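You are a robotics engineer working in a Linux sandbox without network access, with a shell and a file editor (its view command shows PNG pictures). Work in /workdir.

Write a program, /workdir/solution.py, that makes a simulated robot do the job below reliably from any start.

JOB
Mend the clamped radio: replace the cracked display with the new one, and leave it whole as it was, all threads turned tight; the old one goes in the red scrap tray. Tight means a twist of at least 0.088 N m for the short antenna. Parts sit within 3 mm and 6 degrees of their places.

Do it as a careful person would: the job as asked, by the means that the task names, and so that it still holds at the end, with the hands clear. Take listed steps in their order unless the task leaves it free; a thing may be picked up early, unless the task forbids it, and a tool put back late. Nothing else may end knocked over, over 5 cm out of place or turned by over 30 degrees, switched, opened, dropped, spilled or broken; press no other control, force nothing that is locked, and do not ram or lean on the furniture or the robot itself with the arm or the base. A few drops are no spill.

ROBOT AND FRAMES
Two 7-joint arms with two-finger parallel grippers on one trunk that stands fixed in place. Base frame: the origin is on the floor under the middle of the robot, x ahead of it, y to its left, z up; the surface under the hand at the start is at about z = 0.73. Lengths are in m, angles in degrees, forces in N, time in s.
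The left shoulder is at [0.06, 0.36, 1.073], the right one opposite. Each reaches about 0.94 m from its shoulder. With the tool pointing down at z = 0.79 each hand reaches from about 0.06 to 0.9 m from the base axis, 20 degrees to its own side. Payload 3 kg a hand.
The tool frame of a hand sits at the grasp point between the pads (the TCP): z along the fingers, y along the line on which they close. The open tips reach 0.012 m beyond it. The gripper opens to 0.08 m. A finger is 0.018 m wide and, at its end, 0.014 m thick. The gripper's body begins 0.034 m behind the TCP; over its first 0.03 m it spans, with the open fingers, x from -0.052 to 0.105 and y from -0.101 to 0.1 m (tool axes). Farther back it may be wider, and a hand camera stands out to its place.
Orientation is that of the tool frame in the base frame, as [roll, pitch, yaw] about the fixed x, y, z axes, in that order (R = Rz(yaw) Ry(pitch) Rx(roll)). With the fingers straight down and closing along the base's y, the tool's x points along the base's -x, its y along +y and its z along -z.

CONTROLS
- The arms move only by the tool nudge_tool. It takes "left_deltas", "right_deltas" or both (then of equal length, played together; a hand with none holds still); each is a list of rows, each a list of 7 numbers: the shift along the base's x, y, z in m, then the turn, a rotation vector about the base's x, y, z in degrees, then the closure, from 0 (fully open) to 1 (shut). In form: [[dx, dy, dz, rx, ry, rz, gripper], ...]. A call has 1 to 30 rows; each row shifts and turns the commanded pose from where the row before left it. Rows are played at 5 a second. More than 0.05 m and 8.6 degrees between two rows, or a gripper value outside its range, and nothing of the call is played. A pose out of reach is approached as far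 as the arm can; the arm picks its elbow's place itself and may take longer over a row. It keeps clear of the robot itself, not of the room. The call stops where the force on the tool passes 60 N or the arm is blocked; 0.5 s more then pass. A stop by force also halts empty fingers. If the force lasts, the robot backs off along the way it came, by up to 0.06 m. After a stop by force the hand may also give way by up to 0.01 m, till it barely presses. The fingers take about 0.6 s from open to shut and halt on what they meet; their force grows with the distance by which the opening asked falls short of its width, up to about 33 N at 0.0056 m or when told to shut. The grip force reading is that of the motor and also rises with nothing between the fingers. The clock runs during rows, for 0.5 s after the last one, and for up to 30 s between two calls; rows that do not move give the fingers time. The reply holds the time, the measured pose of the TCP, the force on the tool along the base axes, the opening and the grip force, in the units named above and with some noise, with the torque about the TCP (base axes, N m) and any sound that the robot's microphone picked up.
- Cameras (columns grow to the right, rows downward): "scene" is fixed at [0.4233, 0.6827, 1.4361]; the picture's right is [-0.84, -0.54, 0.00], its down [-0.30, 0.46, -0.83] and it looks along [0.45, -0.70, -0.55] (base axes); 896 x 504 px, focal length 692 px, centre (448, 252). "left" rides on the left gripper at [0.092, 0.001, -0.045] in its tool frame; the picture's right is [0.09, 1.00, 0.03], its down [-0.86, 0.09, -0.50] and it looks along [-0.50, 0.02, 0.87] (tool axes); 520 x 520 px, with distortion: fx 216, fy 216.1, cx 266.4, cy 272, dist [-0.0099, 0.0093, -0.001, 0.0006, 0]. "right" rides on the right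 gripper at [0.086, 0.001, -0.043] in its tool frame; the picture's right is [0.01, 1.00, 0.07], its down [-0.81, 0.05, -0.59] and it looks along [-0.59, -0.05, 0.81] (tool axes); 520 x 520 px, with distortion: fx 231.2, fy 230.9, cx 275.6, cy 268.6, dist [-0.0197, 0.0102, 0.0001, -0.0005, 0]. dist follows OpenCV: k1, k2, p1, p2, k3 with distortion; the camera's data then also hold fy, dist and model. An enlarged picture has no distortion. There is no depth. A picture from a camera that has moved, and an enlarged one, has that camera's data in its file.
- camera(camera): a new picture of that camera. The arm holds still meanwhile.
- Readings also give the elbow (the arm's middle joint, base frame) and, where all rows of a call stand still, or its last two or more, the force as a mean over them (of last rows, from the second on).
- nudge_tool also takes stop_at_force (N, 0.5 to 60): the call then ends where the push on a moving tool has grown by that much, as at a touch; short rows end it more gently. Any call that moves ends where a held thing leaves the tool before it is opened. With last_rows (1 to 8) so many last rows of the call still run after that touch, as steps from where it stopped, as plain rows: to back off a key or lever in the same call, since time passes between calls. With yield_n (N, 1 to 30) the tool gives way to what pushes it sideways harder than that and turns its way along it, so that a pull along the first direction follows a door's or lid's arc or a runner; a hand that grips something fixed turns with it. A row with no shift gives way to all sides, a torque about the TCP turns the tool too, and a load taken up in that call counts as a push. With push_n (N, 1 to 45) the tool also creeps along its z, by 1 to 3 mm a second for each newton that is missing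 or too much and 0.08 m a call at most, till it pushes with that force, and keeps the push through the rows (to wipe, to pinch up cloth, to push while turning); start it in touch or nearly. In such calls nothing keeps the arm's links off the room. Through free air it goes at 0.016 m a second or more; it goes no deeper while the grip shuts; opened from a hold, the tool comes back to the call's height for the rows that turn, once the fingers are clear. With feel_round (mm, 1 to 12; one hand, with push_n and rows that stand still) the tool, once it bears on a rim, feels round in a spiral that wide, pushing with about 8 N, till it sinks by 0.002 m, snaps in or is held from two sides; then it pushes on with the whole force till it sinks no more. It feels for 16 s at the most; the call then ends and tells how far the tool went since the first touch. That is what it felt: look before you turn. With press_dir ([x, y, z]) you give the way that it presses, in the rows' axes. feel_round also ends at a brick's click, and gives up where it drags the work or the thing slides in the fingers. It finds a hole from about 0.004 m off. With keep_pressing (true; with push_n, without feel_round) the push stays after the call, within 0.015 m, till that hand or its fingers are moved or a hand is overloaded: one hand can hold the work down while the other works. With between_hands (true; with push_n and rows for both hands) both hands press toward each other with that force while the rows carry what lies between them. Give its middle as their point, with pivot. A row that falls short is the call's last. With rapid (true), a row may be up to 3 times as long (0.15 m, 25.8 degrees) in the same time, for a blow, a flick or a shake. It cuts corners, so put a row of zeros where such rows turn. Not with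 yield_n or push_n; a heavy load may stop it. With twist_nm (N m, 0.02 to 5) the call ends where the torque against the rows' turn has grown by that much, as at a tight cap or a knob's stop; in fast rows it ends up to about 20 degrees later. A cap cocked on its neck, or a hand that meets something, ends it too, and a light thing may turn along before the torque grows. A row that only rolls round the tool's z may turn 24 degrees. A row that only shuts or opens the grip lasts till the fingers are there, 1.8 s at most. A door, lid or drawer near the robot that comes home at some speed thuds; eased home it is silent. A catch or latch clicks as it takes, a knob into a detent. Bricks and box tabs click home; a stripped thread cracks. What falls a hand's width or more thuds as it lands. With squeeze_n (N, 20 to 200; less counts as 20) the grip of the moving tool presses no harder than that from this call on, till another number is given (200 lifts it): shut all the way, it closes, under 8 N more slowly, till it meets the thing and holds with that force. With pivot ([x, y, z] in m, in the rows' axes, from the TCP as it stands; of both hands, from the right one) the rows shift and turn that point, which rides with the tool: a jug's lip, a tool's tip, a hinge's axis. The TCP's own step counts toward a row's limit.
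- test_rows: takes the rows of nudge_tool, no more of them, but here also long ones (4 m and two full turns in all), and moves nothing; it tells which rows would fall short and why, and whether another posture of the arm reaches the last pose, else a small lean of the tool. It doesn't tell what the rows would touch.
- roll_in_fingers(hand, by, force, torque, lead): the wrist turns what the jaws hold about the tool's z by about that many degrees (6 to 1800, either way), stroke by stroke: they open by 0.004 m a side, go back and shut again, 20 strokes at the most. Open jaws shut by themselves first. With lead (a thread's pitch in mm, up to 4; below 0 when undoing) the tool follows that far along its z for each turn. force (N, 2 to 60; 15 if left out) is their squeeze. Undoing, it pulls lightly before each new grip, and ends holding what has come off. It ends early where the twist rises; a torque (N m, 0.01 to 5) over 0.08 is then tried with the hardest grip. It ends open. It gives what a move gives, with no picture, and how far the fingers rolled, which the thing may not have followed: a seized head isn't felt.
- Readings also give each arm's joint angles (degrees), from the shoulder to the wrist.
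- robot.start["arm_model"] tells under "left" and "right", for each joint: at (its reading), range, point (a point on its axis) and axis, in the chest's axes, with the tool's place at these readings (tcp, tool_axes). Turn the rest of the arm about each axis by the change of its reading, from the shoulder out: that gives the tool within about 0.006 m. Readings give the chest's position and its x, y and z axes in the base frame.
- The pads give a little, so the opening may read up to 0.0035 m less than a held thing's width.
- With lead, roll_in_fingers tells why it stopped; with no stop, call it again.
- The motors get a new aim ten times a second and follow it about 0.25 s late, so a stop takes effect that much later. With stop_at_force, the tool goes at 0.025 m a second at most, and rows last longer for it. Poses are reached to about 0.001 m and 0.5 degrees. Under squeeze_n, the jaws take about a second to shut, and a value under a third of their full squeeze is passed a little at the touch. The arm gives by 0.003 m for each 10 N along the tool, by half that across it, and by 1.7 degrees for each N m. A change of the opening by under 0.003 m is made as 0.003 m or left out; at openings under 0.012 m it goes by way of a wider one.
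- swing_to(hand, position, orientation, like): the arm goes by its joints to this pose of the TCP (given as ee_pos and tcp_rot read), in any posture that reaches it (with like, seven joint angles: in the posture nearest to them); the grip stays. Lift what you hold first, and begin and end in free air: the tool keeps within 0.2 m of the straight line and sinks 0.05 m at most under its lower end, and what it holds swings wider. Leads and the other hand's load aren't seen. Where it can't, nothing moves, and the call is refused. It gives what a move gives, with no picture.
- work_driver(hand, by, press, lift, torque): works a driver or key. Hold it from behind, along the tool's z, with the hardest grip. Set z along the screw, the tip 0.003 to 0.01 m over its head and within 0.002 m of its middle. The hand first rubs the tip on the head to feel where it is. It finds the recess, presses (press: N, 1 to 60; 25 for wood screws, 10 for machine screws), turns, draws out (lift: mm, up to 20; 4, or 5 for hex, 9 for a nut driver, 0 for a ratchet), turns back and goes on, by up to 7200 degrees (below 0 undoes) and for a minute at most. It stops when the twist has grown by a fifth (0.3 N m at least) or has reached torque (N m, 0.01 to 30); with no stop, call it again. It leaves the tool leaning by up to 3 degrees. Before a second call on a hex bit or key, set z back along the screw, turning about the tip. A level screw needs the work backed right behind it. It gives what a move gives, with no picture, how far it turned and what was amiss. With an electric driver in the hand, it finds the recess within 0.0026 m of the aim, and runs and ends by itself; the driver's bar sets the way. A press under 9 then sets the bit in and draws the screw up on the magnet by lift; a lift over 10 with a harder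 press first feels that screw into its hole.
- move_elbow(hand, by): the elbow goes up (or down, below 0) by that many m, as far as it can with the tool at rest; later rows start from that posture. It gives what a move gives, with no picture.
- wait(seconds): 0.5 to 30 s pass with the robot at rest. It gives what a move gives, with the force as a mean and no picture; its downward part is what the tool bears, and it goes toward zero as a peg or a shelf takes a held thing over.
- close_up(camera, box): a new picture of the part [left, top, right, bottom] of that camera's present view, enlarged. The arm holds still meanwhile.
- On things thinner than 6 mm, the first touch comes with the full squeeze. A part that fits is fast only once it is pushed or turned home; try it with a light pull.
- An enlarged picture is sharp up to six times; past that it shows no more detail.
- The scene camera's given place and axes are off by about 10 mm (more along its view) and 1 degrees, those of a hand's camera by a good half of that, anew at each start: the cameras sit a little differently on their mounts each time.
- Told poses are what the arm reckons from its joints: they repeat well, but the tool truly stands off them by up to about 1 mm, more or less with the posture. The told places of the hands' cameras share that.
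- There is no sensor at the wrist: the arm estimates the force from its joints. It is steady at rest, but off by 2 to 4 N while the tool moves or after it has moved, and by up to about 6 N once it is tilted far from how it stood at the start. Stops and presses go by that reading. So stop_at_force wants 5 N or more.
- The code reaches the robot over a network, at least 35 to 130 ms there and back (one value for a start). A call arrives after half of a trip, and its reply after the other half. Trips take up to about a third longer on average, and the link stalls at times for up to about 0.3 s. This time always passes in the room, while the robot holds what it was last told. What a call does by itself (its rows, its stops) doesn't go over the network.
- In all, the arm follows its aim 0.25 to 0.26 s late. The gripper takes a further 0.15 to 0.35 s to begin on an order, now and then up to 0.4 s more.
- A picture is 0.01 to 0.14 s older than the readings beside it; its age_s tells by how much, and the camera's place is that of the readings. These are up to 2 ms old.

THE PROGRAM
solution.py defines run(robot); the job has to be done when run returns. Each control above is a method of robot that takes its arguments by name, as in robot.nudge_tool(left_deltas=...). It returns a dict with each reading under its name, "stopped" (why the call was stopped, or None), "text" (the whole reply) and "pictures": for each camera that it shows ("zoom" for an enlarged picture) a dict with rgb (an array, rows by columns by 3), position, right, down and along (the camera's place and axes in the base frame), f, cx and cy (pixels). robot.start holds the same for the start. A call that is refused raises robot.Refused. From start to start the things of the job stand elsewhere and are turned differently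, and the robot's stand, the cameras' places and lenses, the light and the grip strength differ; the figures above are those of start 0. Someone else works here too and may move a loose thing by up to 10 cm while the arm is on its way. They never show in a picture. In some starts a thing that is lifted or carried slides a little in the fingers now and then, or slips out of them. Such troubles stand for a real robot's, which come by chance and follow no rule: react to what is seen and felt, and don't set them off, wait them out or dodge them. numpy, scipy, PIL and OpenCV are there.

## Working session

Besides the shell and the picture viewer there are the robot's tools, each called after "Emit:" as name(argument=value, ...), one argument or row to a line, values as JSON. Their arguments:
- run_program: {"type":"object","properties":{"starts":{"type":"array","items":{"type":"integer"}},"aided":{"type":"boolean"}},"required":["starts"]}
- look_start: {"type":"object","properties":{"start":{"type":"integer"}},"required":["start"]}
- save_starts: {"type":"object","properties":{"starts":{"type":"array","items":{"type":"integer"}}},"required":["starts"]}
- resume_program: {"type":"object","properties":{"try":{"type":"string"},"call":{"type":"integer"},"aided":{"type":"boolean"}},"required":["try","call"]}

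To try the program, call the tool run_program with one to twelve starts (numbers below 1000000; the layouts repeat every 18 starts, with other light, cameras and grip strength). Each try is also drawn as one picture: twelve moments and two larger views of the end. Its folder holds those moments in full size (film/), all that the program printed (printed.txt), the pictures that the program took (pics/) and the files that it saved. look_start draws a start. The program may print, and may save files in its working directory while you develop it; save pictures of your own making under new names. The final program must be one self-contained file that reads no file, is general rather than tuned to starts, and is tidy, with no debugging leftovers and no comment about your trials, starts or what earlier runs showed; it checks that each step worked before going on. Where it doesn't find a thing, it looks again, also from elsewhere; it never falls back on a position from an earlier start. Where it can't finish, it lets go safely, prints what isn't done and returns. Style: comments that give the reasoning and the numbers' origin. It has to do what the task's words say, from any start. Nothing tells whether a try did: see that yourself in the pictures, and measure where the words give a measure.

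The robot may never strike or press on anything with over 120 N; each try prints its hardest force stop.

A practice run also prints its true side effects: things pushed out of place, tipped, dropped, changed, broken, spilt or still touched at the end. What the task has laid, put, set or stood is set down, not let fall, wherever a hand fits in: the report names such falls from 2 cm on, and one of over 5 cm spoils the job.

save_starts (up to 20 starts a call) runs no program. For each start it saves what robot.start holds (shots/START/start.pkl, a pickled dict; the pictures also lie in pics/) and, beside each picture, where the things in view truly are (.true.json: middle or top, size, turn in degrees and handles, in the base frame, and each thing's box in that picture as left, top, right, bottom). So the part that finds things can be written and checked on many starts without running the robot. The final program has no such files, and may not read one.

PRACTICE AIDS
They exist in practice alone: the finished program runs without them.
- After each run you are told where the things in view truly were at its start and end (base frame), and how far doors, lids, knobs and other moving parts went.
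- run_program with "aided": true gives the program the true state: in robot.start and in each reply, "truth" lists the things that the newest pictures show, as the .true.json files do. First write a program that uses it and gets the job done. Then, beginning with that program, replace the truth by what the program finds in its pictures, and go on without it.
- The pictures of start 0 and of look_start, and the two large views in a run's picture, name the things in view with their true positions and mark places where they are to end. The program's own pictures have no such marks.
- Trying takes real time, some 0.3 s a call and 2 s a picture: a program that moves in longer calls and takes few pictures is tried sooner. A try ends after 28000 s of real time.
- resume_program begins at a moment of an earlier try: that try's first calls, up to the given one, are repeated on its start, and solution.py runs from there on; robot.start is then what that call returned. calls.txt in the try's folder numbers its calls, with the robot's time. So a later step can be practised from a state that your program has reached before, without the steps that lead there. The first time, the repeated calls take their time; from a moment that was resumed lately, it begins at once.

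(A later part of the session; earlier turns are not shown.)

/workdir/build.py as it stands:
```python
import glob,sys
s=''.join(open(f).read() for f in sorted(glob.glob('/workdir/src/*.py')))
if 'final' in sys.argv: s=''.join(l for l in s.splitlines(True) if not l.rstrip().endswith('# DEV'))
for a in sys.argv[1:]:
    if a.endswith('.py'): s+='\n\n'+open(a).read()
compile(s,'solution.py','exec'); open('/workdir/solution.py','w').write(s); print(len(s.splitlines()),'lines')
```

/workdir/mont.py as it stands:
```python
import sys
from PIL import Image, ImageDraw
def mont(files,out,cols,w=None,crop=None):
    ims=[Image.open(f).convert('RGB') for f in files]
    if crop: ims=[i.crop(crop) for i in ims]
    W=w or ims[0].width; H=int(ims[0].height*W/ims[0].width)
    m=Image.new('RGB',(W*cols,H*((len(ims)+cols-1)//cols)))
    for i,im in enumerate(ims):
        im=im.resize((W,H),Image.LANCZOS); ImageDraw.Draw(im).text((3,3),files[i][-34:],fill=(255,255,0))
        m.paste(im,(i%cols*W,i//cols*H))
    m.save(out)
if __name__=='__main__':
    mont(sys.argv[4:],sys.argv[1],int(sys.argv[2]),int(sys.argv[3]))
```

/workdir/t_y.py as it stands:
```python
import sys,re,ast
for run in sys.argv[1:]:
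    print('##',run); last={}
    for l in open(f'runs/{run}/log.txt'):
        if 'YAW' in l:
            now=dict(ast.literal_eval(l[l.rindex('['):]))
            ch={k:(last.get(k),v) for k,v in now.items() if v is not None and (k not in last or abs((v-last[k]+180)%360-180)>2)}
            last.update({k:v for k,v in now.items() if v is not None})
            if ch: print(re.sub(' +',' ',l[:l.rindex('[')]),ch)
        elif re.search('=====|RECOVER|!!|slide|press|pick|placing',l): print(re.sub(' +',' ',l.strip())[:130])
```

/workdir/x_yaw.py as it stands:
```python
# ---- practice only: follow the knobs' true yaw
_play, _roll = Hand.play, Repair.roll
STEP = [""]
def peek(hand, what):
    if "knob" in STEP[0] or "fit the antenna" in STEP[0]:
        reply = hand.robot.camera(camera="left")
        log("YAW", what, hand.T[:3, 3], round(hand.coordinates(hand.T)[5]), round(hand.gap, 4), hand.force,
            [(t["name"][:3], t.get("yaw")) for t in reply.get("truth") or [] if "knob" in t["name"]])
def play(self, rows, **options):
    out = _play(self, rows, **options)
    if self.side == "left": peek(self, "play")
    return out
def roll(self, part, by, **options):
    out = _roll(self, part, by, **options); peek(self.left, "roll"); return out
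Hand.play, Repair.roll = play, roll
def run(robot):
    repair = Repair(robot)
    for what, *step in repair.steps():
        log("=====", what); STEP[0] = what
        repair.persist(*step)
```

View /tmp/a.png

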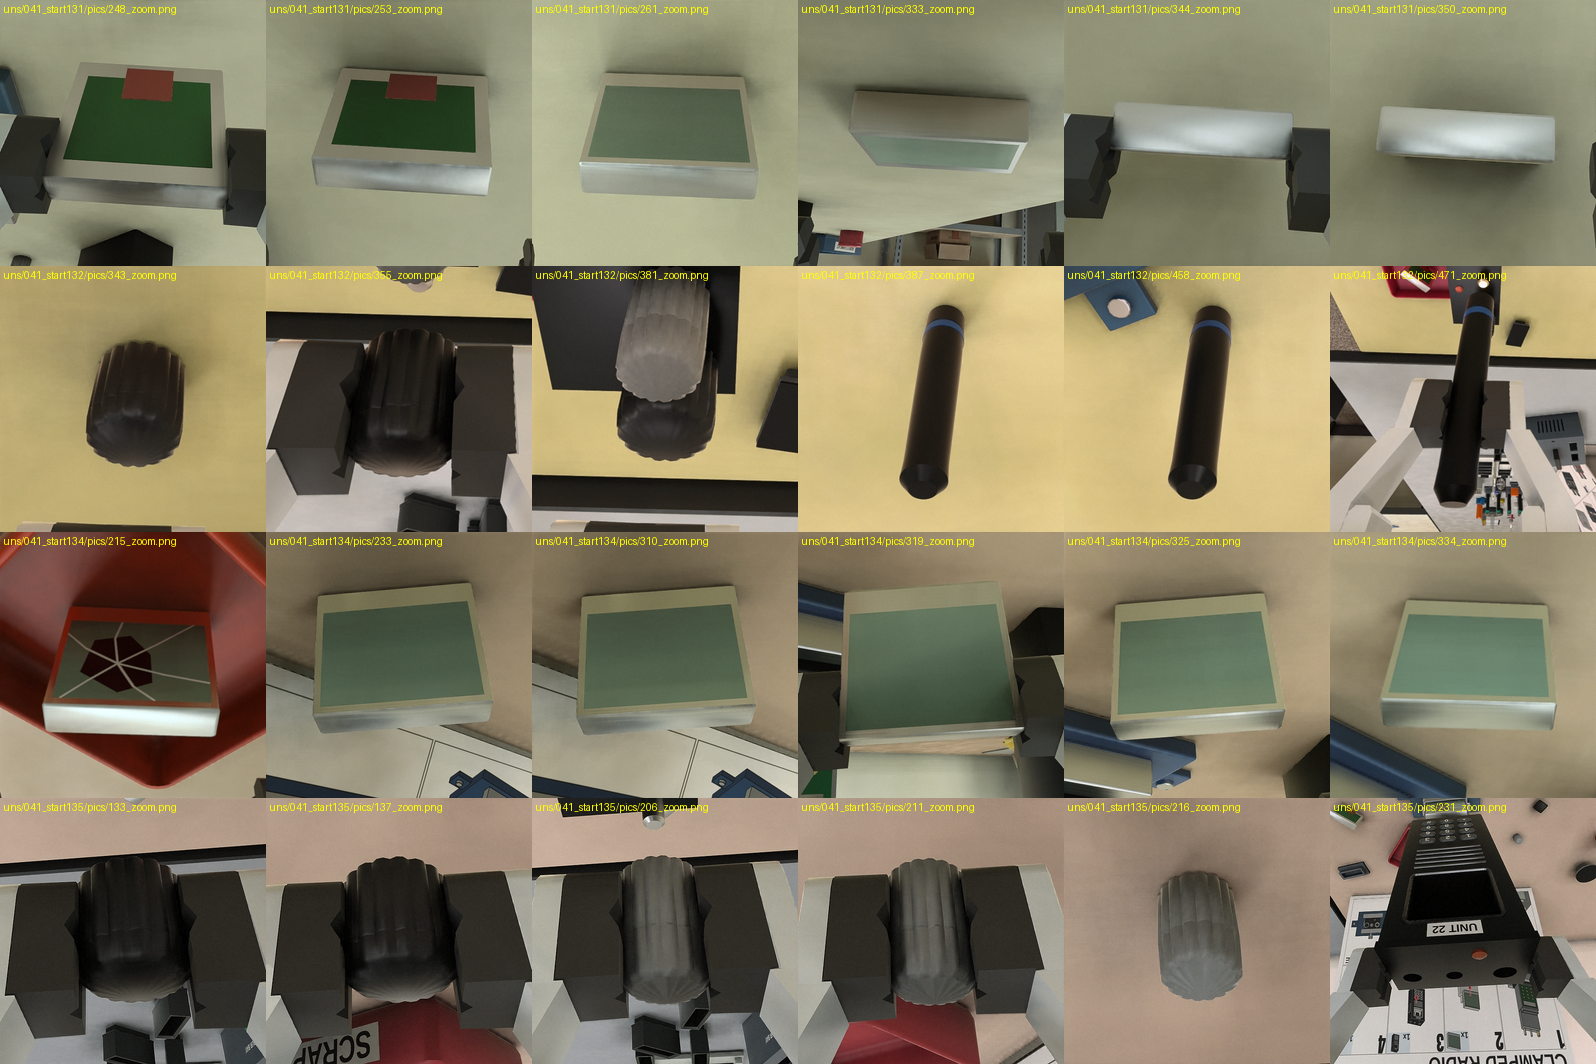

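```bash
cd /workdir
sed -i 's/if "knob" in STEP\[0\] or "fit the antenna" in STEP\[0\]:/if "channel knob" in STEP[0] or "fit the volume" in STEP[0] or what == "roll":/' x_yaw.py && python build.py x_yaw.py
```

```text
2198 lines
```

Emit:
run_program(
  starts=[131,135,133,143,145,146,147,148,149,153],
  aided=true,
)

```text
start 131: the program ran to its end; ended at 784 s after 505 calls; force stops 0; side effects: none; picture: runs/043_start131/film.png
truly, at the start (base frame, m): new display middle [0.728, -0.049, 0.742], turned -177.0 degrees; radio housing middle [0.712, 0.068, 0.811], turned -105.0 degrees; channel knob middle [0.718, 0.064, 0.877], turned -105.0 degrees; volume knob middle [0.713, 0.046, 0.876], turned -105.0 degrees; short antenna middle [0.724, 0.086, 0.907], turned -105.0 degrees; cracked display middle [0.705, 0.07, 0.839], turned -105.0 degrees; red scrap tray top [0.812, -0.031, 0.728], turned -81.0 degrees
truly, at the end (base frame, m): new display middle [0.704, 0.07, 0.839], turned -105.0 degrees; radio housing middle [0.711, 0.068, 0.811], turned -105.0 degrees; channel knob middle [0.718, 0.064, 0.877], turned -105.0 degrees; volume knob middle [0.713, 0.046, 0.876], turned -125.0 degrees; short antenna middle [0.724, 0.086, 0.907], turned -33.0 degrees; cracked display middle [0.797, -0.017, 0.746], turned -105.0 degrees; red scrap tray top [0.811, -0.031, 0.728], turned -81.0 degrees; battery pocket middle [0.489, -0.547, 0.756], turned -105.0 degrees; battery pocket middle [0.57, -0.567, 0.756], turned -117.0 degrees; charger cover middle [0.751, -0.611, 0.778], turned -111.0 degrees; circuit card middle [0.662, -0.831, 0.763], turned -105.0 degrees

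start 135: the program crashed; ended at 591 s after 372 calls; force stops 0; side effects: mend display on the floor; mend display was dropped, not set down; picture: runs/043_start135/film.png
truly, at the start (base frame, m): new display middle [0.744, -0.113, 0.755], turned 58.0 degrees; radio housing middle [0.691, 0.044, 0.823], turned -80.0 degrees; channel knob middle [0.698, 0.043, 0.889], turned -80.0 degrees; volume knob middle [0.702, 0.025, 0.888], turned -80.0 degrees; short antenna middle [0.694, 0.065, 0.919], turned -80.0 degrees; cracked display middle [0.684, 0.042, 0.851], turned -80.0 degrees; red scrap tray top [0.817, 0.011, 0.741], turned -119.0 degrees; swab tube middle [0.662, 0.373, 0.774], turned -131.0 degrees; brush cap middle [0.501, 0.407, 0.758], turned 46.0 degrees; dusting brush middle [0.534, 0.476, 0.779], turned -114.0 degrees; air blower middle [0.756, 0.353, 0.792], turned -76.0 degrees
truly, at the end (base frame, m): new display middle [0.312, -0.083, 0.01], turned 123.0 degrees; radio housing middle [0.59, 0.159, 0.792], turned -150.0 degrees; channel knob middle [0.781, 0.169, 0.746], turned -59.0 degrees; volume knob middle [0.72, 0.2, 0.744], turned -59.0 degrees; short antenna middle [0.55, 0.238, 0.776], turned -71.0 degrees; cracked display middle [0.814, 0.031, 0.759], turned -135.0 degrees; red scrap tray top [0.817, 0.011, 0.741], turned -119.0 degrees; dusting brush middle [0.534, 0.476, 0.779], turned -114.0 degrees; bottle cap middle [0.413, 0.465, 0.75], turned 61.0 degrees; cleaning caddy middle [0.493, 0.633, 0.75], turned -81.0 degrees; brush cap middle [0.501, 0.407, 0.758], turned 46.0 degrees; tube cap middle [0.408, 0.392, 0.747], turned 101.0 degrees; cleaner bottle middle [0.668, 0.501, 0.784], turned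 -89.0 degrees; swab tube middle [0.662, 0.373, 0.774], turned -131.0 degrees; battery pocket middle [0.794, -0.626, 0.757], turned -35.0 degrees; air blower middle [0.756, 0.353, 0.792], turned -76.0 degrees
Traceback (most recent call last):
  File "solution.py", line 2198, in run
    repair.persist(*step)
    ~~~~~~~~~~~~~~^^^^^^^
  File "solution.py", line 2141, in persist
    return step(*names)
  File "solution.py", line 2113, in build_up
    self.put_on(last)
    ~~~~~~~~~~~^^^^^^
  File "solution.py", line 2086, in put_on
    self.fetch(part)
    ~~~~~~~~~~^^^^^^
  File "solution.py", line 1869, in fetch
    raise Failed(f"no hand can take the {part.name} as it lies")
<run_path>.Failed: no hand can take the new display as it lies

start 133: the program ran to its end; ended at 711 s after 427 calls; force stops 0; side effects: none; picture: runs/043_start133/film.png
truly, at the start (base frame, m): new display middle [0.624, -0.07, 0.712], turned 46.0 degrees; radio housing middle [0.599, 0.111, 0.786], turned -96.0 degrees; channel knob middle [0.605, 0.108, 0.857], turned -96.0 degrees; volume knob middle [0.604, 0.09, 0.856], turned -96.0 degrees; short antenna middle [0.607, 0.13, 0.89], turned -96.0 degrees; cracked display middle [0.592, 0.111, 0.816], turned -96.0 degrees; red scrap tray top [0.483, -0.071, 0.696], turned 98.0 degrees; air blower middle [0.719, 0.448, 0.744], turned -151.0 degrees; brush cap middle [0.576, 0.473, 0.712], turned 138.0 degrees; antenna holder middle [0.774, 0.329, 0.704], turned -95.0 degrees
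truly, at the end (base frame, m): new display middle [0.592, 0.112, 0.816], turned -95.0 degrees; radio housing middle [0.599, 0.111, 0.786], turned -95.0 degrees; channel knob middle [0.605, 0.108, 0.857], turned -96.0 degrees; volume knob middle [0.604, 0.09, 0.856], turned -95.0 degrees; short antenna middle [0.607, 0.13, 0.89], turned -176.0 degrees; cracked display middle [0.484, -0.071, 0.716], turned -120.0 degrees; red scrap tray top [0.483, -0.071, 0.696], turned 98.0 degrees; battery pocket middle [0.444, -0.538, 0.762], turned -40.0 degrees; battery pocket middle [0.536, -0.485, 0.762], turned -77.0 degrees; bottle cap middle [0.472, 0.582, 0.704], turned 60.0 degrees; tube cap middle [0.445, 0.473, 0.702], turned 73.0 degrees; brush cap middle [0.576, 0.473, 0.712], turned 138.0 degrees; dusting brush middle [0.629, 0.622, 0.732], turned -146.0 degrees; swab tube middle [0.652, 0.53, 0.727], turned -141.0 degrees; charger cover middle [0.724, -0.576, 0.783], turned -109.0 degrees; cleaner bottle middle [0.722, 0.597, 0.736], turned -145.0 degrees

start 143: the program ran to its end; ended at 703 s after 434 calls; force stops 0; side effects: none; picture: runs/043_start143/film.png
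truly, at the start (base frame, m): new display middle [0.784, -0.168, 0.713], turned 126.0 degrees; radio housing middle [0.652, -0.011, 0.789], turned -94.0 degrees; channel knob middle [0.658, -0.013, 0.861], turned -94.0 degrees; volume knob middle [0.657, -0.032, 0.859], turned -94.0 degrees; short antenna middle [0.66, 0.009, 0.894], turned -94.0 degrees; cracked display middle [0.644, -0.01, 0.819], turned -94.0 degrees; red scrap tray top [0.535, -0.182, 0.697], turned -107.0 degrees; swab tube middle [0.65, 0.348, 0.725], turned -130.0 degrees; scrap tray middle [0.535, -0.182, 0.705], turned -107.0 degrees
truly, at the end (base frame, m): new display middle [0.645, -0.01, 0.819], turned -93.0 degrees; radio housing middle [0.652, -0.012, 0.789], turned -94.0 degrees; channel knob middle [0.658, -0.013, 0.861], turned -94.0 degrees; volume knob middle [0.657, -0.032, 0.859], turned -94.0 degrees; short antenna middle [0.66, 0.009, 0.894], turned 128.0 degrees; cracked display middle [0.538, -0.184, 0.717], turned -150.0 degrees; red scrap tray top [0.535, -0.182, 0.697], turned -107.0 degrees; battery pocket middle [0.514, -0.596, 0.761], turned -119.0 degrees; battery pocket middle [0.581, -0.611, 0.761], turned -86.0 degrees; tube cap middle [0.489, 0.43, 0.702], turned 98.0 degrees; bottle cap middle [0.596, 0.497, 0.705], turned 49.0 degrees; brush cap middle [0.61, 0.402, 0.711], turned 133.0 degrees; charger cover middle [0.721, -0.667, 0.782], turned -96.0 degrees; cleaning caddy middle [0.652, 0.631, 0.705], turned -98.0 degrees; dusting brush middle [0.689, 0.443, 0.73], turned -58.0 degrees; swab tube middle [0.65, 0.348, 0.725], turned -130.0 degrees

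start 145: the program ran to its end; ended at 690 s after 431 calls; force stops 0; side effects: none; picture: runs/043_start145/film.png
truly, at the start (base frame, m): new display middle [0.761, 0.014, 0.743], turned 4.0 degrees; radio housing middle [0.71, 0.104, 0.817], turned -82.0 degrees; channel knob middle [0.717, 0.103, 0.889], turned -82.0 degrees; volume knob middle [0.72, 0.084, 0.888], turned -82.0 degrees; short antenna middle [0.714, 0.125, 0.922], turned -82.0 degrees; cracked display middle [0.703, 0.103, 0.848], turned -82.0 degrees; red scrap tray top [0.536, 0.047, 0.726], turned -78.0 degrees; tube cap middle [0.509, 0.363, 0.733], turned 145.0 degrees; brush cap middle [0.51, 0.437, 0.743], turned 134.0 degrees; dusting brush middle [0.636, 0.458, 0.765], turned -129.0 degrees; swab tube middle [0.67, 0.397, 0.759], turned -134.0 degrees; bottle cap middle [0.53, 0.5, 0.736], turned 128.0 degrees
truly, at the end (base frame, m): radio housing middle [0.71, 0.103, 0.817], turned -81.0 degrees; channel knob middle [0.717, 0.103, 0.889], turned -82.0 degrees; volume knob middle [0.72, 0.084, 0.888], turned -81.0 degrees; short antenna middle [0.714, 0.125, 0.922], turned 99.0 degrees; cracked display middle [0.539, 0.047, 0.747], turned -120.0 degrees; red scrap tray top [0.536, 0.047, 0.726], turned -78.0 degrees; bottle cap middle [0.53, 0.5, 0.736], turned 128.0 degrees; brush cap middle [0.51, 0.437, 0.743], turned 134.0 degrees; cleaning caddy middle [0.588, 0.642, 0.736], turned -88.0 degrees; dusting brush middle [0.636, 0.458, 0.765], turned -129.0 degrees; tube cap middle [0.509, 0.363, 0.733], turned 145.0 degrees; swab tube middle [0.67, 0.397, 0.759], turned -134.0 degrees; cleaner bottle middle [0.778, 0.539, 0.769], turned -56.0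 degrees; battery pocket middle [0.761, -0.454, 0.746], turned -93.0 degrees; air blower middle [0.816, 0.445, 0.778], turned -133.0 degrees

start 146: the program ran to its end; ended at 759 s after 513 calls; force stops 0; side effects: none; picture: runs/043_start146/film.png
truly, at the start (base frame, m): new display middle [0.654, 0.005, 0.733], turned -175.0 degrees; radio housing middle [0.627, 0.117, 0.802], turned -90.0 degrees; channel knob middle [0.634, 0.115, 0.867], turned -90.0 degrees; volume knob middle [0.634, 0.097, 0.865], turned -90.0 degrees; short antenna middle [0.634, 0.137, 0.897], turned -90.0 degrees; cracked display middle [0.62, 0.117, 0.829], turned -90.0 degrees; red scrap tray top [0.529, -0.051, 0.719], turned 100.0 degrees; scrap tray middle [0.529, -0.051, 0.726], turned 100.0 degrees; display holder middle [0.735, -0.104, 0.722], turned 48.0 degrees; brush cap middle [0.556, 0.435, 0.736], turned 85.0 degrees; swab tube middle [0.644, 0.419, 0.751], turned -77.0 degrees; tube cap middle [0.511, 0.463, 0.725], turned 73.0 degrees
truly, at the end (base frame, m): radio housing middle [0.627, 0.117, 0.802], turned -90.0 degrees; channel knob middle [0.634, 0.115, 0.867], turned -113.0 degrees; volume knob middle [0.634, 0.097, 0.865], turned -89.0 degrees; short antenna middle [0.634, 0.137, 0.897], turned -140.0 degrees; cracked display middle [0.53, -0.051, 0.737], turned -120.0 degrees; red scrap tray top [0.529, -0.051, 0.719], turned 100.0 degrees; battery pocket middle [0.566, -0.53, 0.762], turned -125.0 degrees; battery pocket middle [0.634, -0.529, 0.762], turned -118.0 degrees; swab tube middle [0.644, 0.419, 0.751], turned -77.0 degrees; air blower middle [0.763, 0.477, 0.769], turned -106.0 degrees; charger cover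 middle [0.799, -0.517, 0.783], turned -120.0 degrees

start 147: the program ran to its end; ended at 746 s after 500 calls; force stops 0; side effects: none; picture: runs/043_start147/film.png
truly, at the start (base frame, m): new display middle [0.681, 0.127, 0.746], turned 142.0 degrees; radio housing middle [0.618, 0.053, 0.82], turned -92.0 degrees; channel knob middle [0.625, 0.05, 0.891], turned -92.0 degrees; volume knob middle [0.624, 0.032, 0.89], turned -92.0 degrees; short antenna middle [0.626, 0.073, 0.924], turned -92.0 degrees; cracked display middle [0.611, 0.053, 0.851], turned -92.0 degrees; red scrap tray top [0.503, -0.098, 0.729], turned 93.0 degrees; display holder middle [0.678, -0.147, 0.734], turned 34.0 degrees; scrap tray middle [0.503, -0.098, 0.736], turned 93.0 degrees; brush cap middle [0.573, 0.377, 0.744], turned 66.0 degrees; air blower middle [0.738, 0.38, 0.774], turned -45.0 degrees; swab tube middle [0.629, 0.46, 0.758], turned -44.0 degrees; tube cap middle [0.536, 0.424, 0.735], turned 65.0 degrees; dusting brush middle [0.573, 0.497, 0.763], turned -110.0 degrees; antenna holder middle [0.758, 0.234, 0.738], turned -65.0 degrees; cleaner bottle middle [0.765, 0.468, 0.767], turned -144.0 degrees
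truly, at the end (base frame, m): radio housing middle [0.619, 0.053, 0.82], turned -92.0 degrees; channel knob middle [0.625, 0.05, 0.891], turned -114.0 degrees; volume knob middle [0.624, 0.032, 0.89], turned -96.0 degrees; short antenna middle [0.626, 0.073, 0.924], turned 128.0 degrees; cracked display middle [0.504, -0.099, 0.75], turned -120.0 degrees; red scrap tray top [0.503, -0.098, 0.729], turned 93.0 degrees; battery pocket middle [0.518, -0.588, 0.748], turned -101.0 degrees; battery pocket middle [0.621, -0.58, 0.748], turned -89.0 degrees; charger cover middle [0.771, -0.595, 0.77], turned -122.0 degrees

start 148: the program ran to its end; ended at 662 s after 388 calls; force stops 0; side effects: none; picture: runs/043_start148/film.png
truly, at the start (base frame, m): new display middle [0.506, -0.213, 0.749], turned 76.0 degrees; radio housing middle [0.558, 0.008, 0.827], turned -92.0 degrees; channel knob middle [0.565, 0.006, 0.901], turned -92.0 degrees; volume knob middle [0.564, -0.013, 0.9], turned -92.0 degrees; short antenna middle [0.566, 0.028, 0.936], turned -92.0 degrees; cracked display middle [0.551, 0.008, 0.859], turned -92.0 degrees; red scrap tray top [0.652, -0.075, 0.731], turned 82.0 degrees; swab tube middle [0.594, 0.315, 0.76], turned -78.0 degrees; display holder middle [0.707, -0.217, 0.736], turned 43.0 degrees; air blower middle [0.663, 0.361, 0.777], turned -145.0 degrees; antenna holder middle [0.708, 0.188, 0.74], turned -120.0 degrees; tube cap middle [0.425, 0.361, 0.737], turned 115.0 degrees; brush cap middle [0.497, 0.416, 0.746], turned 85.0 degrees; cleaner bottle middle [0.619, 0.434, 0.769], turned -75.0 degrees
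truly, at the end (base frame, m): radio housing middle [0.558, 0.008, 0.827], turned -91.0 degrees; channel knob middle [0.565, 0.006, 0.901], turned -92.0 degrees; volume knob middle [0.564, -0.013, 0.9], turned -94.0 degrees; short antenna middle [0.566, 0.028, 0.936], turned 119.0 degrees; cracked display middle [0.653, -0.075, 0.753], turned 104.0 degrees; red scrap tray top [0.652, -0.075, 0.732], turned 82.0 degrees; battery pocket middle [0.454, -0.641, 0.759], turned -56.0 degrees; battery pocket middle [0.553, -0.66, 0.759], turned -130.0 degrees; tube cap middle [0.425, 0.361, 0.737], turned 115.0 degrees; swab tube middle [0.594, 0.315, 0.76], turned -78.0 degrees; charger cover middle [0.736, -0.656, 0.781], turned -111.0 degrees; duster middle [0.782, 0.626, 0.749], its own corners [[0.694, 0.581, 0.729], [0.704, 0.669, 0.735], [0.815, 0.609, 0.746], [0.847, 0.571, 0.733]], 19% lying open

start 149: the program ran to its end; ended at 785 s after 510 calls; force stops 0; side effects: none; picture: runs/043_start149/film.png
truly, at the start (base frame, m): new display middle [0.728, -0.049, 0.742], turned -177.0 degrees; radio housing middle [0.712, 0.068, 0.811], turned -105.0 degrees; channel knob middle [0.718, 0.064, 0.877], turned -105.0 degrees; volume knob middle [0.713, 0.045, 0.876], turned -105.0 degrees; short antenna middle [0.724, 0.086, 0.907], turned -105.0 degrees; cracked display middle [0.705, 0.07, 0.839], turned -105.0 degrees; red scrap tray top [0.812, -0.031, 0.728], turned -81.0 degrees; display holder middle [0.698, -0.143, 0.731], turned -60.0 degrees
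truly, at the end (base frame, m): radio housing middle [0.712, 0.068, 0.811], turned -105.0 degrees; channel knob middle [0.718, 0.064, 0.877], turned -105.0 degrees; volume knob middle [0.713, 0.045, 0.876], turned -99.0 degrees; short antenna middle [0.724, 0.086, 0.907], turned 100.0 degrees; cracked display middle [0.789, -0.018, 0.746], turned -105.0 degrees; red scrap tray top [0.803, -0.033, 0.728], turned -81.0 degrees; battery pocket middle [0.489, -0.547, 0.756], turned -105.0 degrees; battery pocket middle [0.569, -0.568, 0.756], turned -117.0 degrees; charger cover middle [0.751, -0.611, 0.778], turned -111.0 degrees; circuit card middle [0.662, -0.832, 0.763], turned -105.0 degrees

start 153: the program ran to its end; ended at 749 s after 457 calls; force stops 0; side effects: none; picture: runs/043_start153/film.png
truly, at the start (base frame, m): new display middle [0.744, -0.113, 0.755], turned 58.0 degrees; radio housing middle [0.691, 0.044, 0.823], turned -80.0 degrees; channel knob middle [0.698, 0.043, 0.889], turned -80.0 degrees; volume knob middle [0.702, 0.025, 0.888], turned -80.0 degrees; short antenna middle [0.694, 0.065, 0.919], turned -80.0 degrees; cracked display middle [0.684, 0.042, 0.851], turned -80.0 degrees; red scrap tray top [0.817, 0.011, 0.741], turned -119.0 degrees; swab tube middle [0.662, 0.373, 0.774], turned -131.0 degrees
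truly, at the end (base frame, m): new display middle [0.684, 0.042, 0.851], turned -80.0 degrees; radio housing middle [0.692, 0.044, 0.823], turned -79.0 degrees; channel knob middle [0.698, 0.043, 0.889], turned -80.0 degrees; volume knob middle [0.702, 0.025, 0.888], turned -80.0 degrees; short antenna middle [0.694, 0.065, 0.919], turned -80.0 degrees; cracked display middle [0.816, 0.035, 0.759], turned -136.0 degrees; red scrap tray top [0.819, 0.012, 0.741], turned -120.0 degrees; dusting brush middle [0.534, 0.476, 0.779], turned -114.0 degrees; bottle cap middle [0.413, 0.465, 0.75], turned 61.0 degrees; cleaning caddy middle [0.493, 0.633, 0.75], turned -81.0 degrees; brush cap middle [0.501, 0.407, 0.758], turned 46.0 degrees; tube cap middle [0.408, 0.392, 0.747], turned 101.0 degrees; cleaner bottle middle [0.668, 0.501, 0.784], turned -89.0 degrees; swab tube middle [0.662, 0.373, 0.774], turned -131.0 degrees; battery pocket middle [0.794, -0.626, 0.757], turned -35.0 degrees; air blower middle [0.756, 0.353, 0.792], turned -76.0 degrees
```

```bash
cd /workdir && python build.py final && md5sum solution.py sol_v9.py
```

```text
2123 lines
8ee20e49f74dd978e95083a579677441  solution.py
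8ee20e49f74dd978e95083a579677441  sol_v9.py
```

```bash
cd /workdir && md5sum solution.py sol_v9.py
sed -n '/fit the new display/,$p' runs/043_start135/log.txt | grep -v "ways" | tr -s ' ' | cut -c1-170 | head -70; for s in 146 147; do python t_y.py 043_start$s | sed -n '/take off the channel/,/take off the housing/p;/fit the channel/,/fit the antenna/p' | cut -c1-150; done
```

```text
8ee20e49f74dd978e95083a579677441  solution.py
8ee20e49f74dd978e95083a579677441  sol_v9.py
 369.5 ===== fit the new display
 375.1 plan new display 424 0.7
 375.1 pick new display right [ 0.7428 -0.1129 0.7554] [ -0. -0. -32.]
 381.8 mount right [-3.1 -3.9 -4.4] 0.97
 388.0 still new display 0.89 [ 1.4 -0.7 0. ] 0.3
 396.8 close new display 0.0421 0.0419 1
 397.9 plan new display 8 0.7
 397.9 placing new display right [ 0.59 -0.06 0.7551] [ 0. -0. 75.]
 397.9 route 4 4 13 13 13 13 13 13 13 4 4 4 4 4 4 4 5
 404.6 untwist [-4.0, 42.3, 33.6] [14.1, 36.8, 15.1] 0.0004
 404.6 hold new display 0.72 [-0.5345 -0.0632 0.9048] [-0.1 1.2 -0. ]
 409.5 set down new display -1.0
 411.8 still new display 0.86 [0.2914 0.046 0. ] 0.2
 416.8 pick new display left [ 0.5917 -0.0557 0.7698] [ -0. 0. -105.]
 423.0 still new display 0.95 [-0.2841 1.0289 0. ] 0.4
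 430.6 close new display 0.0414 0.0419 1
 431.8 route 5 5 21 21 21 21 21 21 21 21 21 21 21 21 21 21 21 21
 436.1 !! thud, thud stopped in row 18 (left hand): the held thing left the tool; the commanded pose is now the [0.6509 0.0084 0.9506]
 437.5 RECOVER the new display is not where it should be
 449.2 seat new display 0.34 [-0.7 -0.6 2.7]
 488.4 candidate new display 0.17 0.0 4 [ 0.7947 -0.0429 0.7554] [-0. 0. -1.] 61
 488.4 candidate new display 0.31 0.0 3 [0.5908 0.1321 0.7579] [-0.857 -0.5153 0. ] 58
 488.4 candidate new display 0.15 0.0 5 [ 0.8694 -0.0277 0.7423] [ 0.8742 -0.4855 0. ] -29
 488.4 candidate new display 0.17 0.0 5 [0.863 0.0186 0.7423] [-0.8865 0.4628 0. ] -28
 488.4 candidate new display 0.21 0.0 3 [0.7954 0.0501 0.7458] [-0.7165 0.6976 0. ] -44
 488.4 candidate new display 0.25 0.0 5 [0.6616 0.0343 0.7646] [0. 0. 1.] 11
 488.4 candidate new display 0.19 0.0 4 [ 0.7951 -0.0426 0.7553] [0.0347 0.0075 0.9994] 61
 488.4 candidate new display 0.3 0.0 3 [0.5897 0.1307 0.7838] [ 0.8508 0.5225 -0.0552] -40
 488.4 candidate new display 0.17 0.0 5 [ 0.8795 -0.0059 0.7643] [-0.875 0.4833 -0.0291] -209
 488.4 candidate new display 0.18 0.0 5 [0.8568 0.0151 0.7441] [-0.8448 0.5228 -0.1137] -212
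 488.4 candidate new display 0.3 0.0 3 [0.7983 0.0421 0.7668] [-0.7803 0.614 -0.1189] -218
 488.4 candidate new display 0.32 0.0 5 [0.6784 0.0372 0.7864] [ 0.0806 -0.0063 -0.9967] 14
 488.4 candidate new display 0.15 0.0 4 [ 0.7987 -0.0458 0.7637] [-0.5872 0.2321 0.7755] 64
 488.4 candidate new display 0.34 0.25 3 [0.5943 0.1422 0.7622] [0.8653 0.3075 0.3959] -239
 488.4 candidate new display 0.37 0.0 5 [ 0.8489 -0.0157 0.7523] [ 0.5816 -0.4249 -0.6936] -212
 488.4 candidate new display 0.4 0.0 5 [0.8618 0.0114 0.7534] [ 0.6467 -0.3472 -0.6791] -209
 488.4 candidate new display 0.49 0.0 3 [0.7679 0.0473 0.7571] [ 0.6082 -0.4082 -0.6807] -32
 488.4 candidate new display 0.23 0.0 5 [0.6489 0.035 0.7623] [ 0.0109 -0.0863 0.9962] 11
 488.4 locate new display 0.43 [0.7567 0.0548 0.7697]
 556.9 candidate new display 0.35 0.0 2 [0.5952 0.1398 0.7554] [-0. -0. 1.] -235
 556.9 candidate new display 0.25 0.0 3 [0.5936 0.1379 0.7579] [0.8365 0.5479 0. ] -237
 556.9 candidate new display 0.16 0.0 4 [ 0.8806 -0.0077 0.7423] [ 0.8559 -0.5171 0. ] -31
 556.9 candidate new display 0.36 0.0 2 [0.7424 0.0467 0.7579] [-0.9277 -0.3733 0. ] -68
 556.9 candidate new display 0.18 0.0 4 [0.8606 0.0205 0.7423] [-0.8719 0.4896 0. ] -29
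 556.9 candidate new display 0.29 0.0 2 [0.6426 0.1607 0.7579] [ 0.8563 -0.5165 0. ] -121
 556.9 candidate new display 0.18 0.0 4 [ 0.8511 -0.1009 0.7554] [ 0. -0. -1.] -159
 556.9 candidate new display 0.27 0.0 5 [0.6639 0.0422 0.7646] [0. 0. 1.] -170
 556.9 candidate new display 0.27 0.0 5 [0.6648 0.0367 0.7646] [0. 0. 1.] -170
 556.9 candidate new display 0.41 0.0 2 [0.5953 0.14 0.7748] [ 0.8386 0.5405 -0.0673] -42
 556.9 candidate new display 0.29 0.0 3 [0.5935 0.1391 0.7735] [ 0.8652 0.4977 -0.0608] -43
 556.9 candidate new display 0.18 0.0 4 [0.8822 0.0042 0.7542] [-0.8509 0.5252 -0.0059] -212
 556.9 candidate new display 0.35 0.0 2 [0.7309 0.0405 0.7691] [ 0.9231 0.3838 -0.0242] -242
 556.9 candidate new display 0.18 0.0 4 [0.88 0.0014 0.7549] [-0.8611 0.5084 -0.0025] -211
 556.9 candidate new display 0.3 0.0 2 [0.6426 0.1606 0.7611] [ 0.8552 -0.5183 -0.0056] -255
 556.9 candidate new display 0.17 0.0 4 [ 0.8421 -0.1043 0.78 ] [ 0.3488 -0.936 -0.0477] -186
 556.9 candidate new display 0.3 0.0 5 [0.6634 0.0417 0.7627] [0.0535 0.0213 0.9983] 11
 556.9 candidate new display 0.29 0.0 5 [0.6768 0.0389 0.7877] [ 0.2049 -0.9787 -0.0148] -145
 556.9 candidate new display 0.4 0.0 2 [0.5956 0.1403 0.7737] [ 0.8396 0.5414 -0.0451] -41
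 556.9 candidate new display 0.23 0.0 3 [0.5939 0.1384 0.7602] [0.8522 0.5091 0.1208] -244
 556.9 candidate new display 0.41 0.0 4 [ 0.8486 -0.0133 0.7536] [-0.6507 0.3788 0.6581] -210
 556.9 candidate new display 0.53 0.0 2 [0.7665 0.03 0.7594] [ 0.5969 0.7901 -0.1396] -137
 556.9 candidate new display 0.38 0.0 4 [0.8652 0.0072 0.7481] [-0.5217 0.4599 0.7186] -39
 556.9 candidate new display 0.26 0.0 2 [0.6264 0.1704 0.7592] [-0.2218 0.1371 0.9654] 59
 556.9 candidate new display 0.35 0.25 4 [ 0.8447 -0.1271 0.755 ] [ 0.6763 0.122 -0.7264] 15
 556.9 candidate new display 0.25 0.0 5 [0.6528 0.0332 0.7591] [-0.0144 -0.9646 0.2632] 2
 556.9 candidate new display 0.27 0.0 5 [0.6493 0.0329 0.7639] [ 0.2277 -0.9636 -0.1403] -172
 556.9 locate new display 0.47 [0.7555 0.0154 0.7619]
 591.0 untwist [-4.9, -21.6, -25.2] [-18.5, -19.8, -10.1] 0.0006
 591.0 plan new display 0 inf
272.8 ===== take off the channel knob
 275.7 YAW play [0.6329 0.1147 0.9075] -90 0.0273 [-0.3 -1. -0.2]  {'vol': (-90.0, -119.0)}
285.6 !! pop None [0.6325 0.1148 0.9051]
285.6 placing channel knob left [0.62 0.29 0.7291] [-0. 0. 15.]
 290.9 YAW play [0.6192 0.2905 0.7637] 15 0.0135 [-1. -0.6 -1.1]  {'cha': (-90.0, 15.0)}
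298.3 ===== take off the housing
528.5 ===== fit the channel knob
528.5 pick channel knob left [0.6203 0.2904 0.7284] [-0. 0. 15.]
 547.5 YAW play [0.6342 0.1153 0.9078] -89 0.0135 [-0.7 -0.8 -1.3]  {'cha': (15.0, -89.0)}
 549.7 YAW play [0.6342 0.1153 0.8954] -89 0.013 [-0.1 -0.3 -0.8]  {'cha': (-89.0, -114.0)}
555.3 slide channel knob [0. 0.] [ 0.6 -0.1 8.8]
559.9 slide channel knob [0.8 0. ] [ 0.6 -0.1 8.7]
564.6 slide channel knob [ 0.4 -0.7] [ 0.5 -0.7 8.8]
569.4 slide channel knob [0.4 0.7] [0.8 0.1 8.9]
575.7 slide channel knob [-0.4 -0.7] [ 0.3 -0.1 1.2]
587.1 !! snap stopped in row 16 (left hand): the force on the tool changed by as much as was asked; the [0.6339 0.1148 0.8874]
587.1 press channel knob 48 1.0 3.1
588.1 ===== fit the volume knob
588.1 pick volume knob left [0.6806 0.2597 0.7284] [ -0. -0. -120.]
 605.7 YAW play [0.6339 0.0959 0.9074] -90 0.0173 [-0.6 -0.7 -0.5]  {'vol': (-119.0, -89.0)}
613.5 slide volume knob [0. 0.] [0.4 0.4 9.2]
618.3 slide volume knob [0.4 0.7] [1. 0.6 9.9]
623.0 slide volume knob [0.8 0. ] [1.1 0.6 9.8]
628.3 slide volume knob [-0.4 0.7] [0.2 0.4 1.5]
639.6 !! snap stopped in row 17 (left hand): the force on the tool changed by as much as was asked; the [0.6341 0.0962 0.8849]
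639.6 press volume knob 48 1.5 3.2
640.7 ===== fit the antenna
273.1 ===== take off the channel knob
 276.2 YAW play [0.6252 0.0507 0.9333] -92 0.0285 [-0.8 1.2 -2. ]  {'vol': (-92.0, -120.0)}
286.4 !! pop None [0.625 0.0505 0.932 ]
286.4 placing channel knob left [0.6503 0.259 0.74 ] [ 0. 0. -75.]
 291.4 YAW play [0.65 0.2594 0.7751] -75 0.0136 [ 1.5 -0.1 -0.1]  {'cha': (-91.0, -75.0)}
299.1 ===== take off the housing
481.6 ===== fit the channel knob
481.6 pick channel knob left [0.6498 0.2603 0.74 ] [ -0. -0. -75.]
 502.2 YAW play [0.625 0.0511 0.9309] -91 0.013 [-0.5 0.4 -0.1]  {'cha': (-75.0, -114.0)}
511.7 slide channel knob [0. 0.] [ 0.1 -0.8 1. ]
523.7 !! snap stopped in row 18 (left hand): the force on the tool changed by as much as was asked; the [0.6265 0.0512 0.9137]
523.7 press channel knob 48 0.5 5.3
524.6 ===== fit the volume knob
524.6 pick volume knob left [0.68 0.2001 0.74 ] [ -0. -0. -120.]
 529.1 YAW play [0.6799 0.2003 0.7742] -120 0.0 [ 1.5 0. -2.2]  {'vol': (-120.0, -112.0)}
529.1 RECOVER the volume knob is not where it should be
568.3 pick volume knob left [0.6877 0.1475 0.74 ] [ -0. 0. -108.]
 597.1 YAW play [0.6247 0.0318 0.9388] -92 0.0173 [ 1.1 2. -1.5]  {'vol': (-112.0, -95.0)}
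605.3 slide volume knob [0. 0.] [0.2 0.3 9.4]
612.0 slide volume knob [0.4 0.7] [0.3 0.7 1.2]
624.0 !! snap stopped in row 18 (left hand): the force on the tool changed by as much as was asked; the [0.6253 0.0315 0.9109]
624.0 press volume knob 48 0.6 2.6
625.0 ===== fit the antenna
```

```bash
cd /workdir && cmp solution.py runs/041_start142/solution.py && echo same; sed -n 1,32p solution.py; grep -nEi "open\(\"|pickle|truth|trial|earlier run|layout [0-9]|start [0-9]|DEV|print\(" solution.py
f(){ ls runs/041_start$1/pics/*_zoom.png; }; F=""; for s in 132 139; do F="$F $(ls runs/041_start$s/film/* | head -1) $(f $s | sed -n 6p) $(f $s | tail -1) $(ls runs/041_start$s/film/* | tail -1)"; done; echo $F; python mont.py /tmp/a.png 4 400 $F
```

```text
same
"""Mend the clamped radio: strip it, swap its display and build it up again.

The display sits in a pocket under the housing, which the two knobs and the antenna hold down.
So the left hand unscrews the antenna, pulls off the knobs and the housing, stands them on the
table, swaps the displays, and fits everything again in the order of the leaflet. The right
hand only brings or carries what the left one cannot reach well.

There is no depth, so things are found by fitting the edges of models to the pictures of the
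hand cameras. A fit's "support" is the share of the model's outline that lies on a clear edge:
chance gives up to about 0.35, the real thing 0.5 to 1. The last millimetre is found by touch.
A step that goes wrong raises a Mishap; what has gone astray is then looked for, and the step
is done again.
"""
import contextlib
import copy
import functools

import cv2
import numpy as np
from scipy import ndimage
from scipy.spatial import ConvexHull, cKDTree
from scipy.spatial.transform import Rotation

X, Y, Z = np.eye(3)
TABLE = 0.72  # the table's rough height; its true one is found with the radio
HIGH = TABLE + 0.4  # the antenna and the leaflet stand under 0.3 m tall
TRAY_FLOOR = 0.0035  # the thickness of the tray's floor
TIPS = 0.012  # how far the fingers reach beyond the TCP


class Failed(Exception):
    """A step cannot be done."""
1951:                print("The cracked display slipped and fell into the tray; it stays as it lies.")
2121:            print(f"Stopped: {error}. Not done: " + "; ".join(what for what, *_ in steps[n:]))
2123:    print("The radio is mended.")
runs/041_start132/film/00_0s.png runs/041_start132/pics/041_zoom.png runs/041_start132/pics/488_zoom.png runs/041_start132/film/11_822s.png runs/041_start139/film/00_0s.png runs/041_start139/pics/041_zoom.png runs/041_start139/pics/350_zoom.png runs/041_start139/film/11_613s.png
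```

View /tmp/a.png

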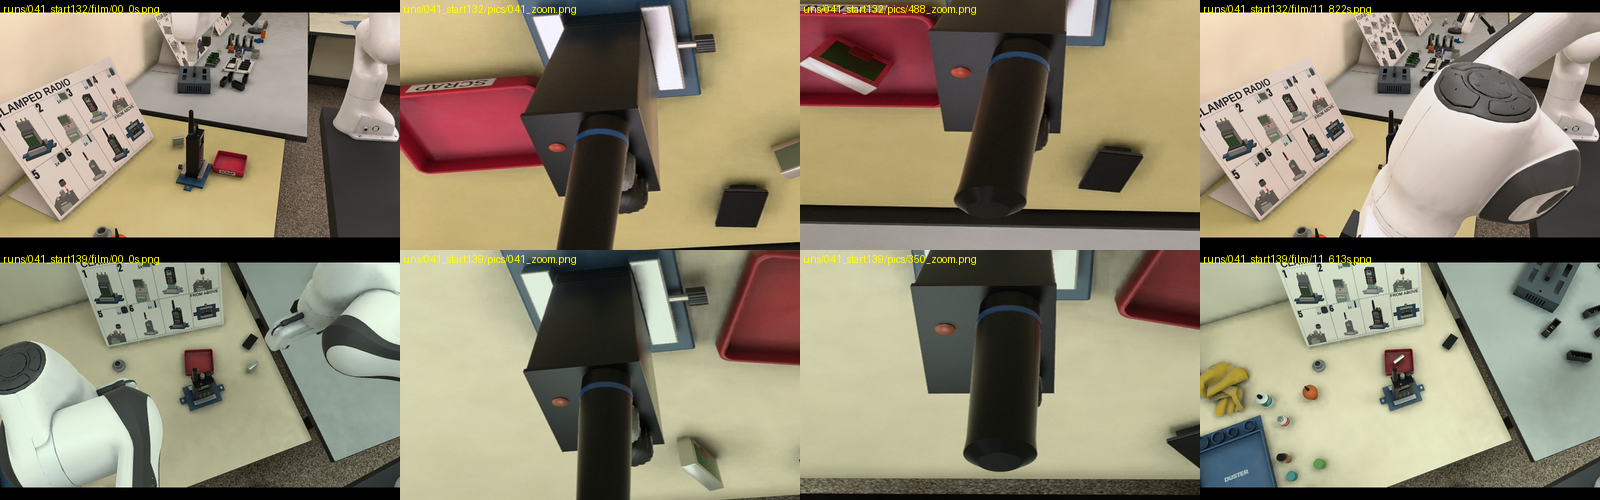

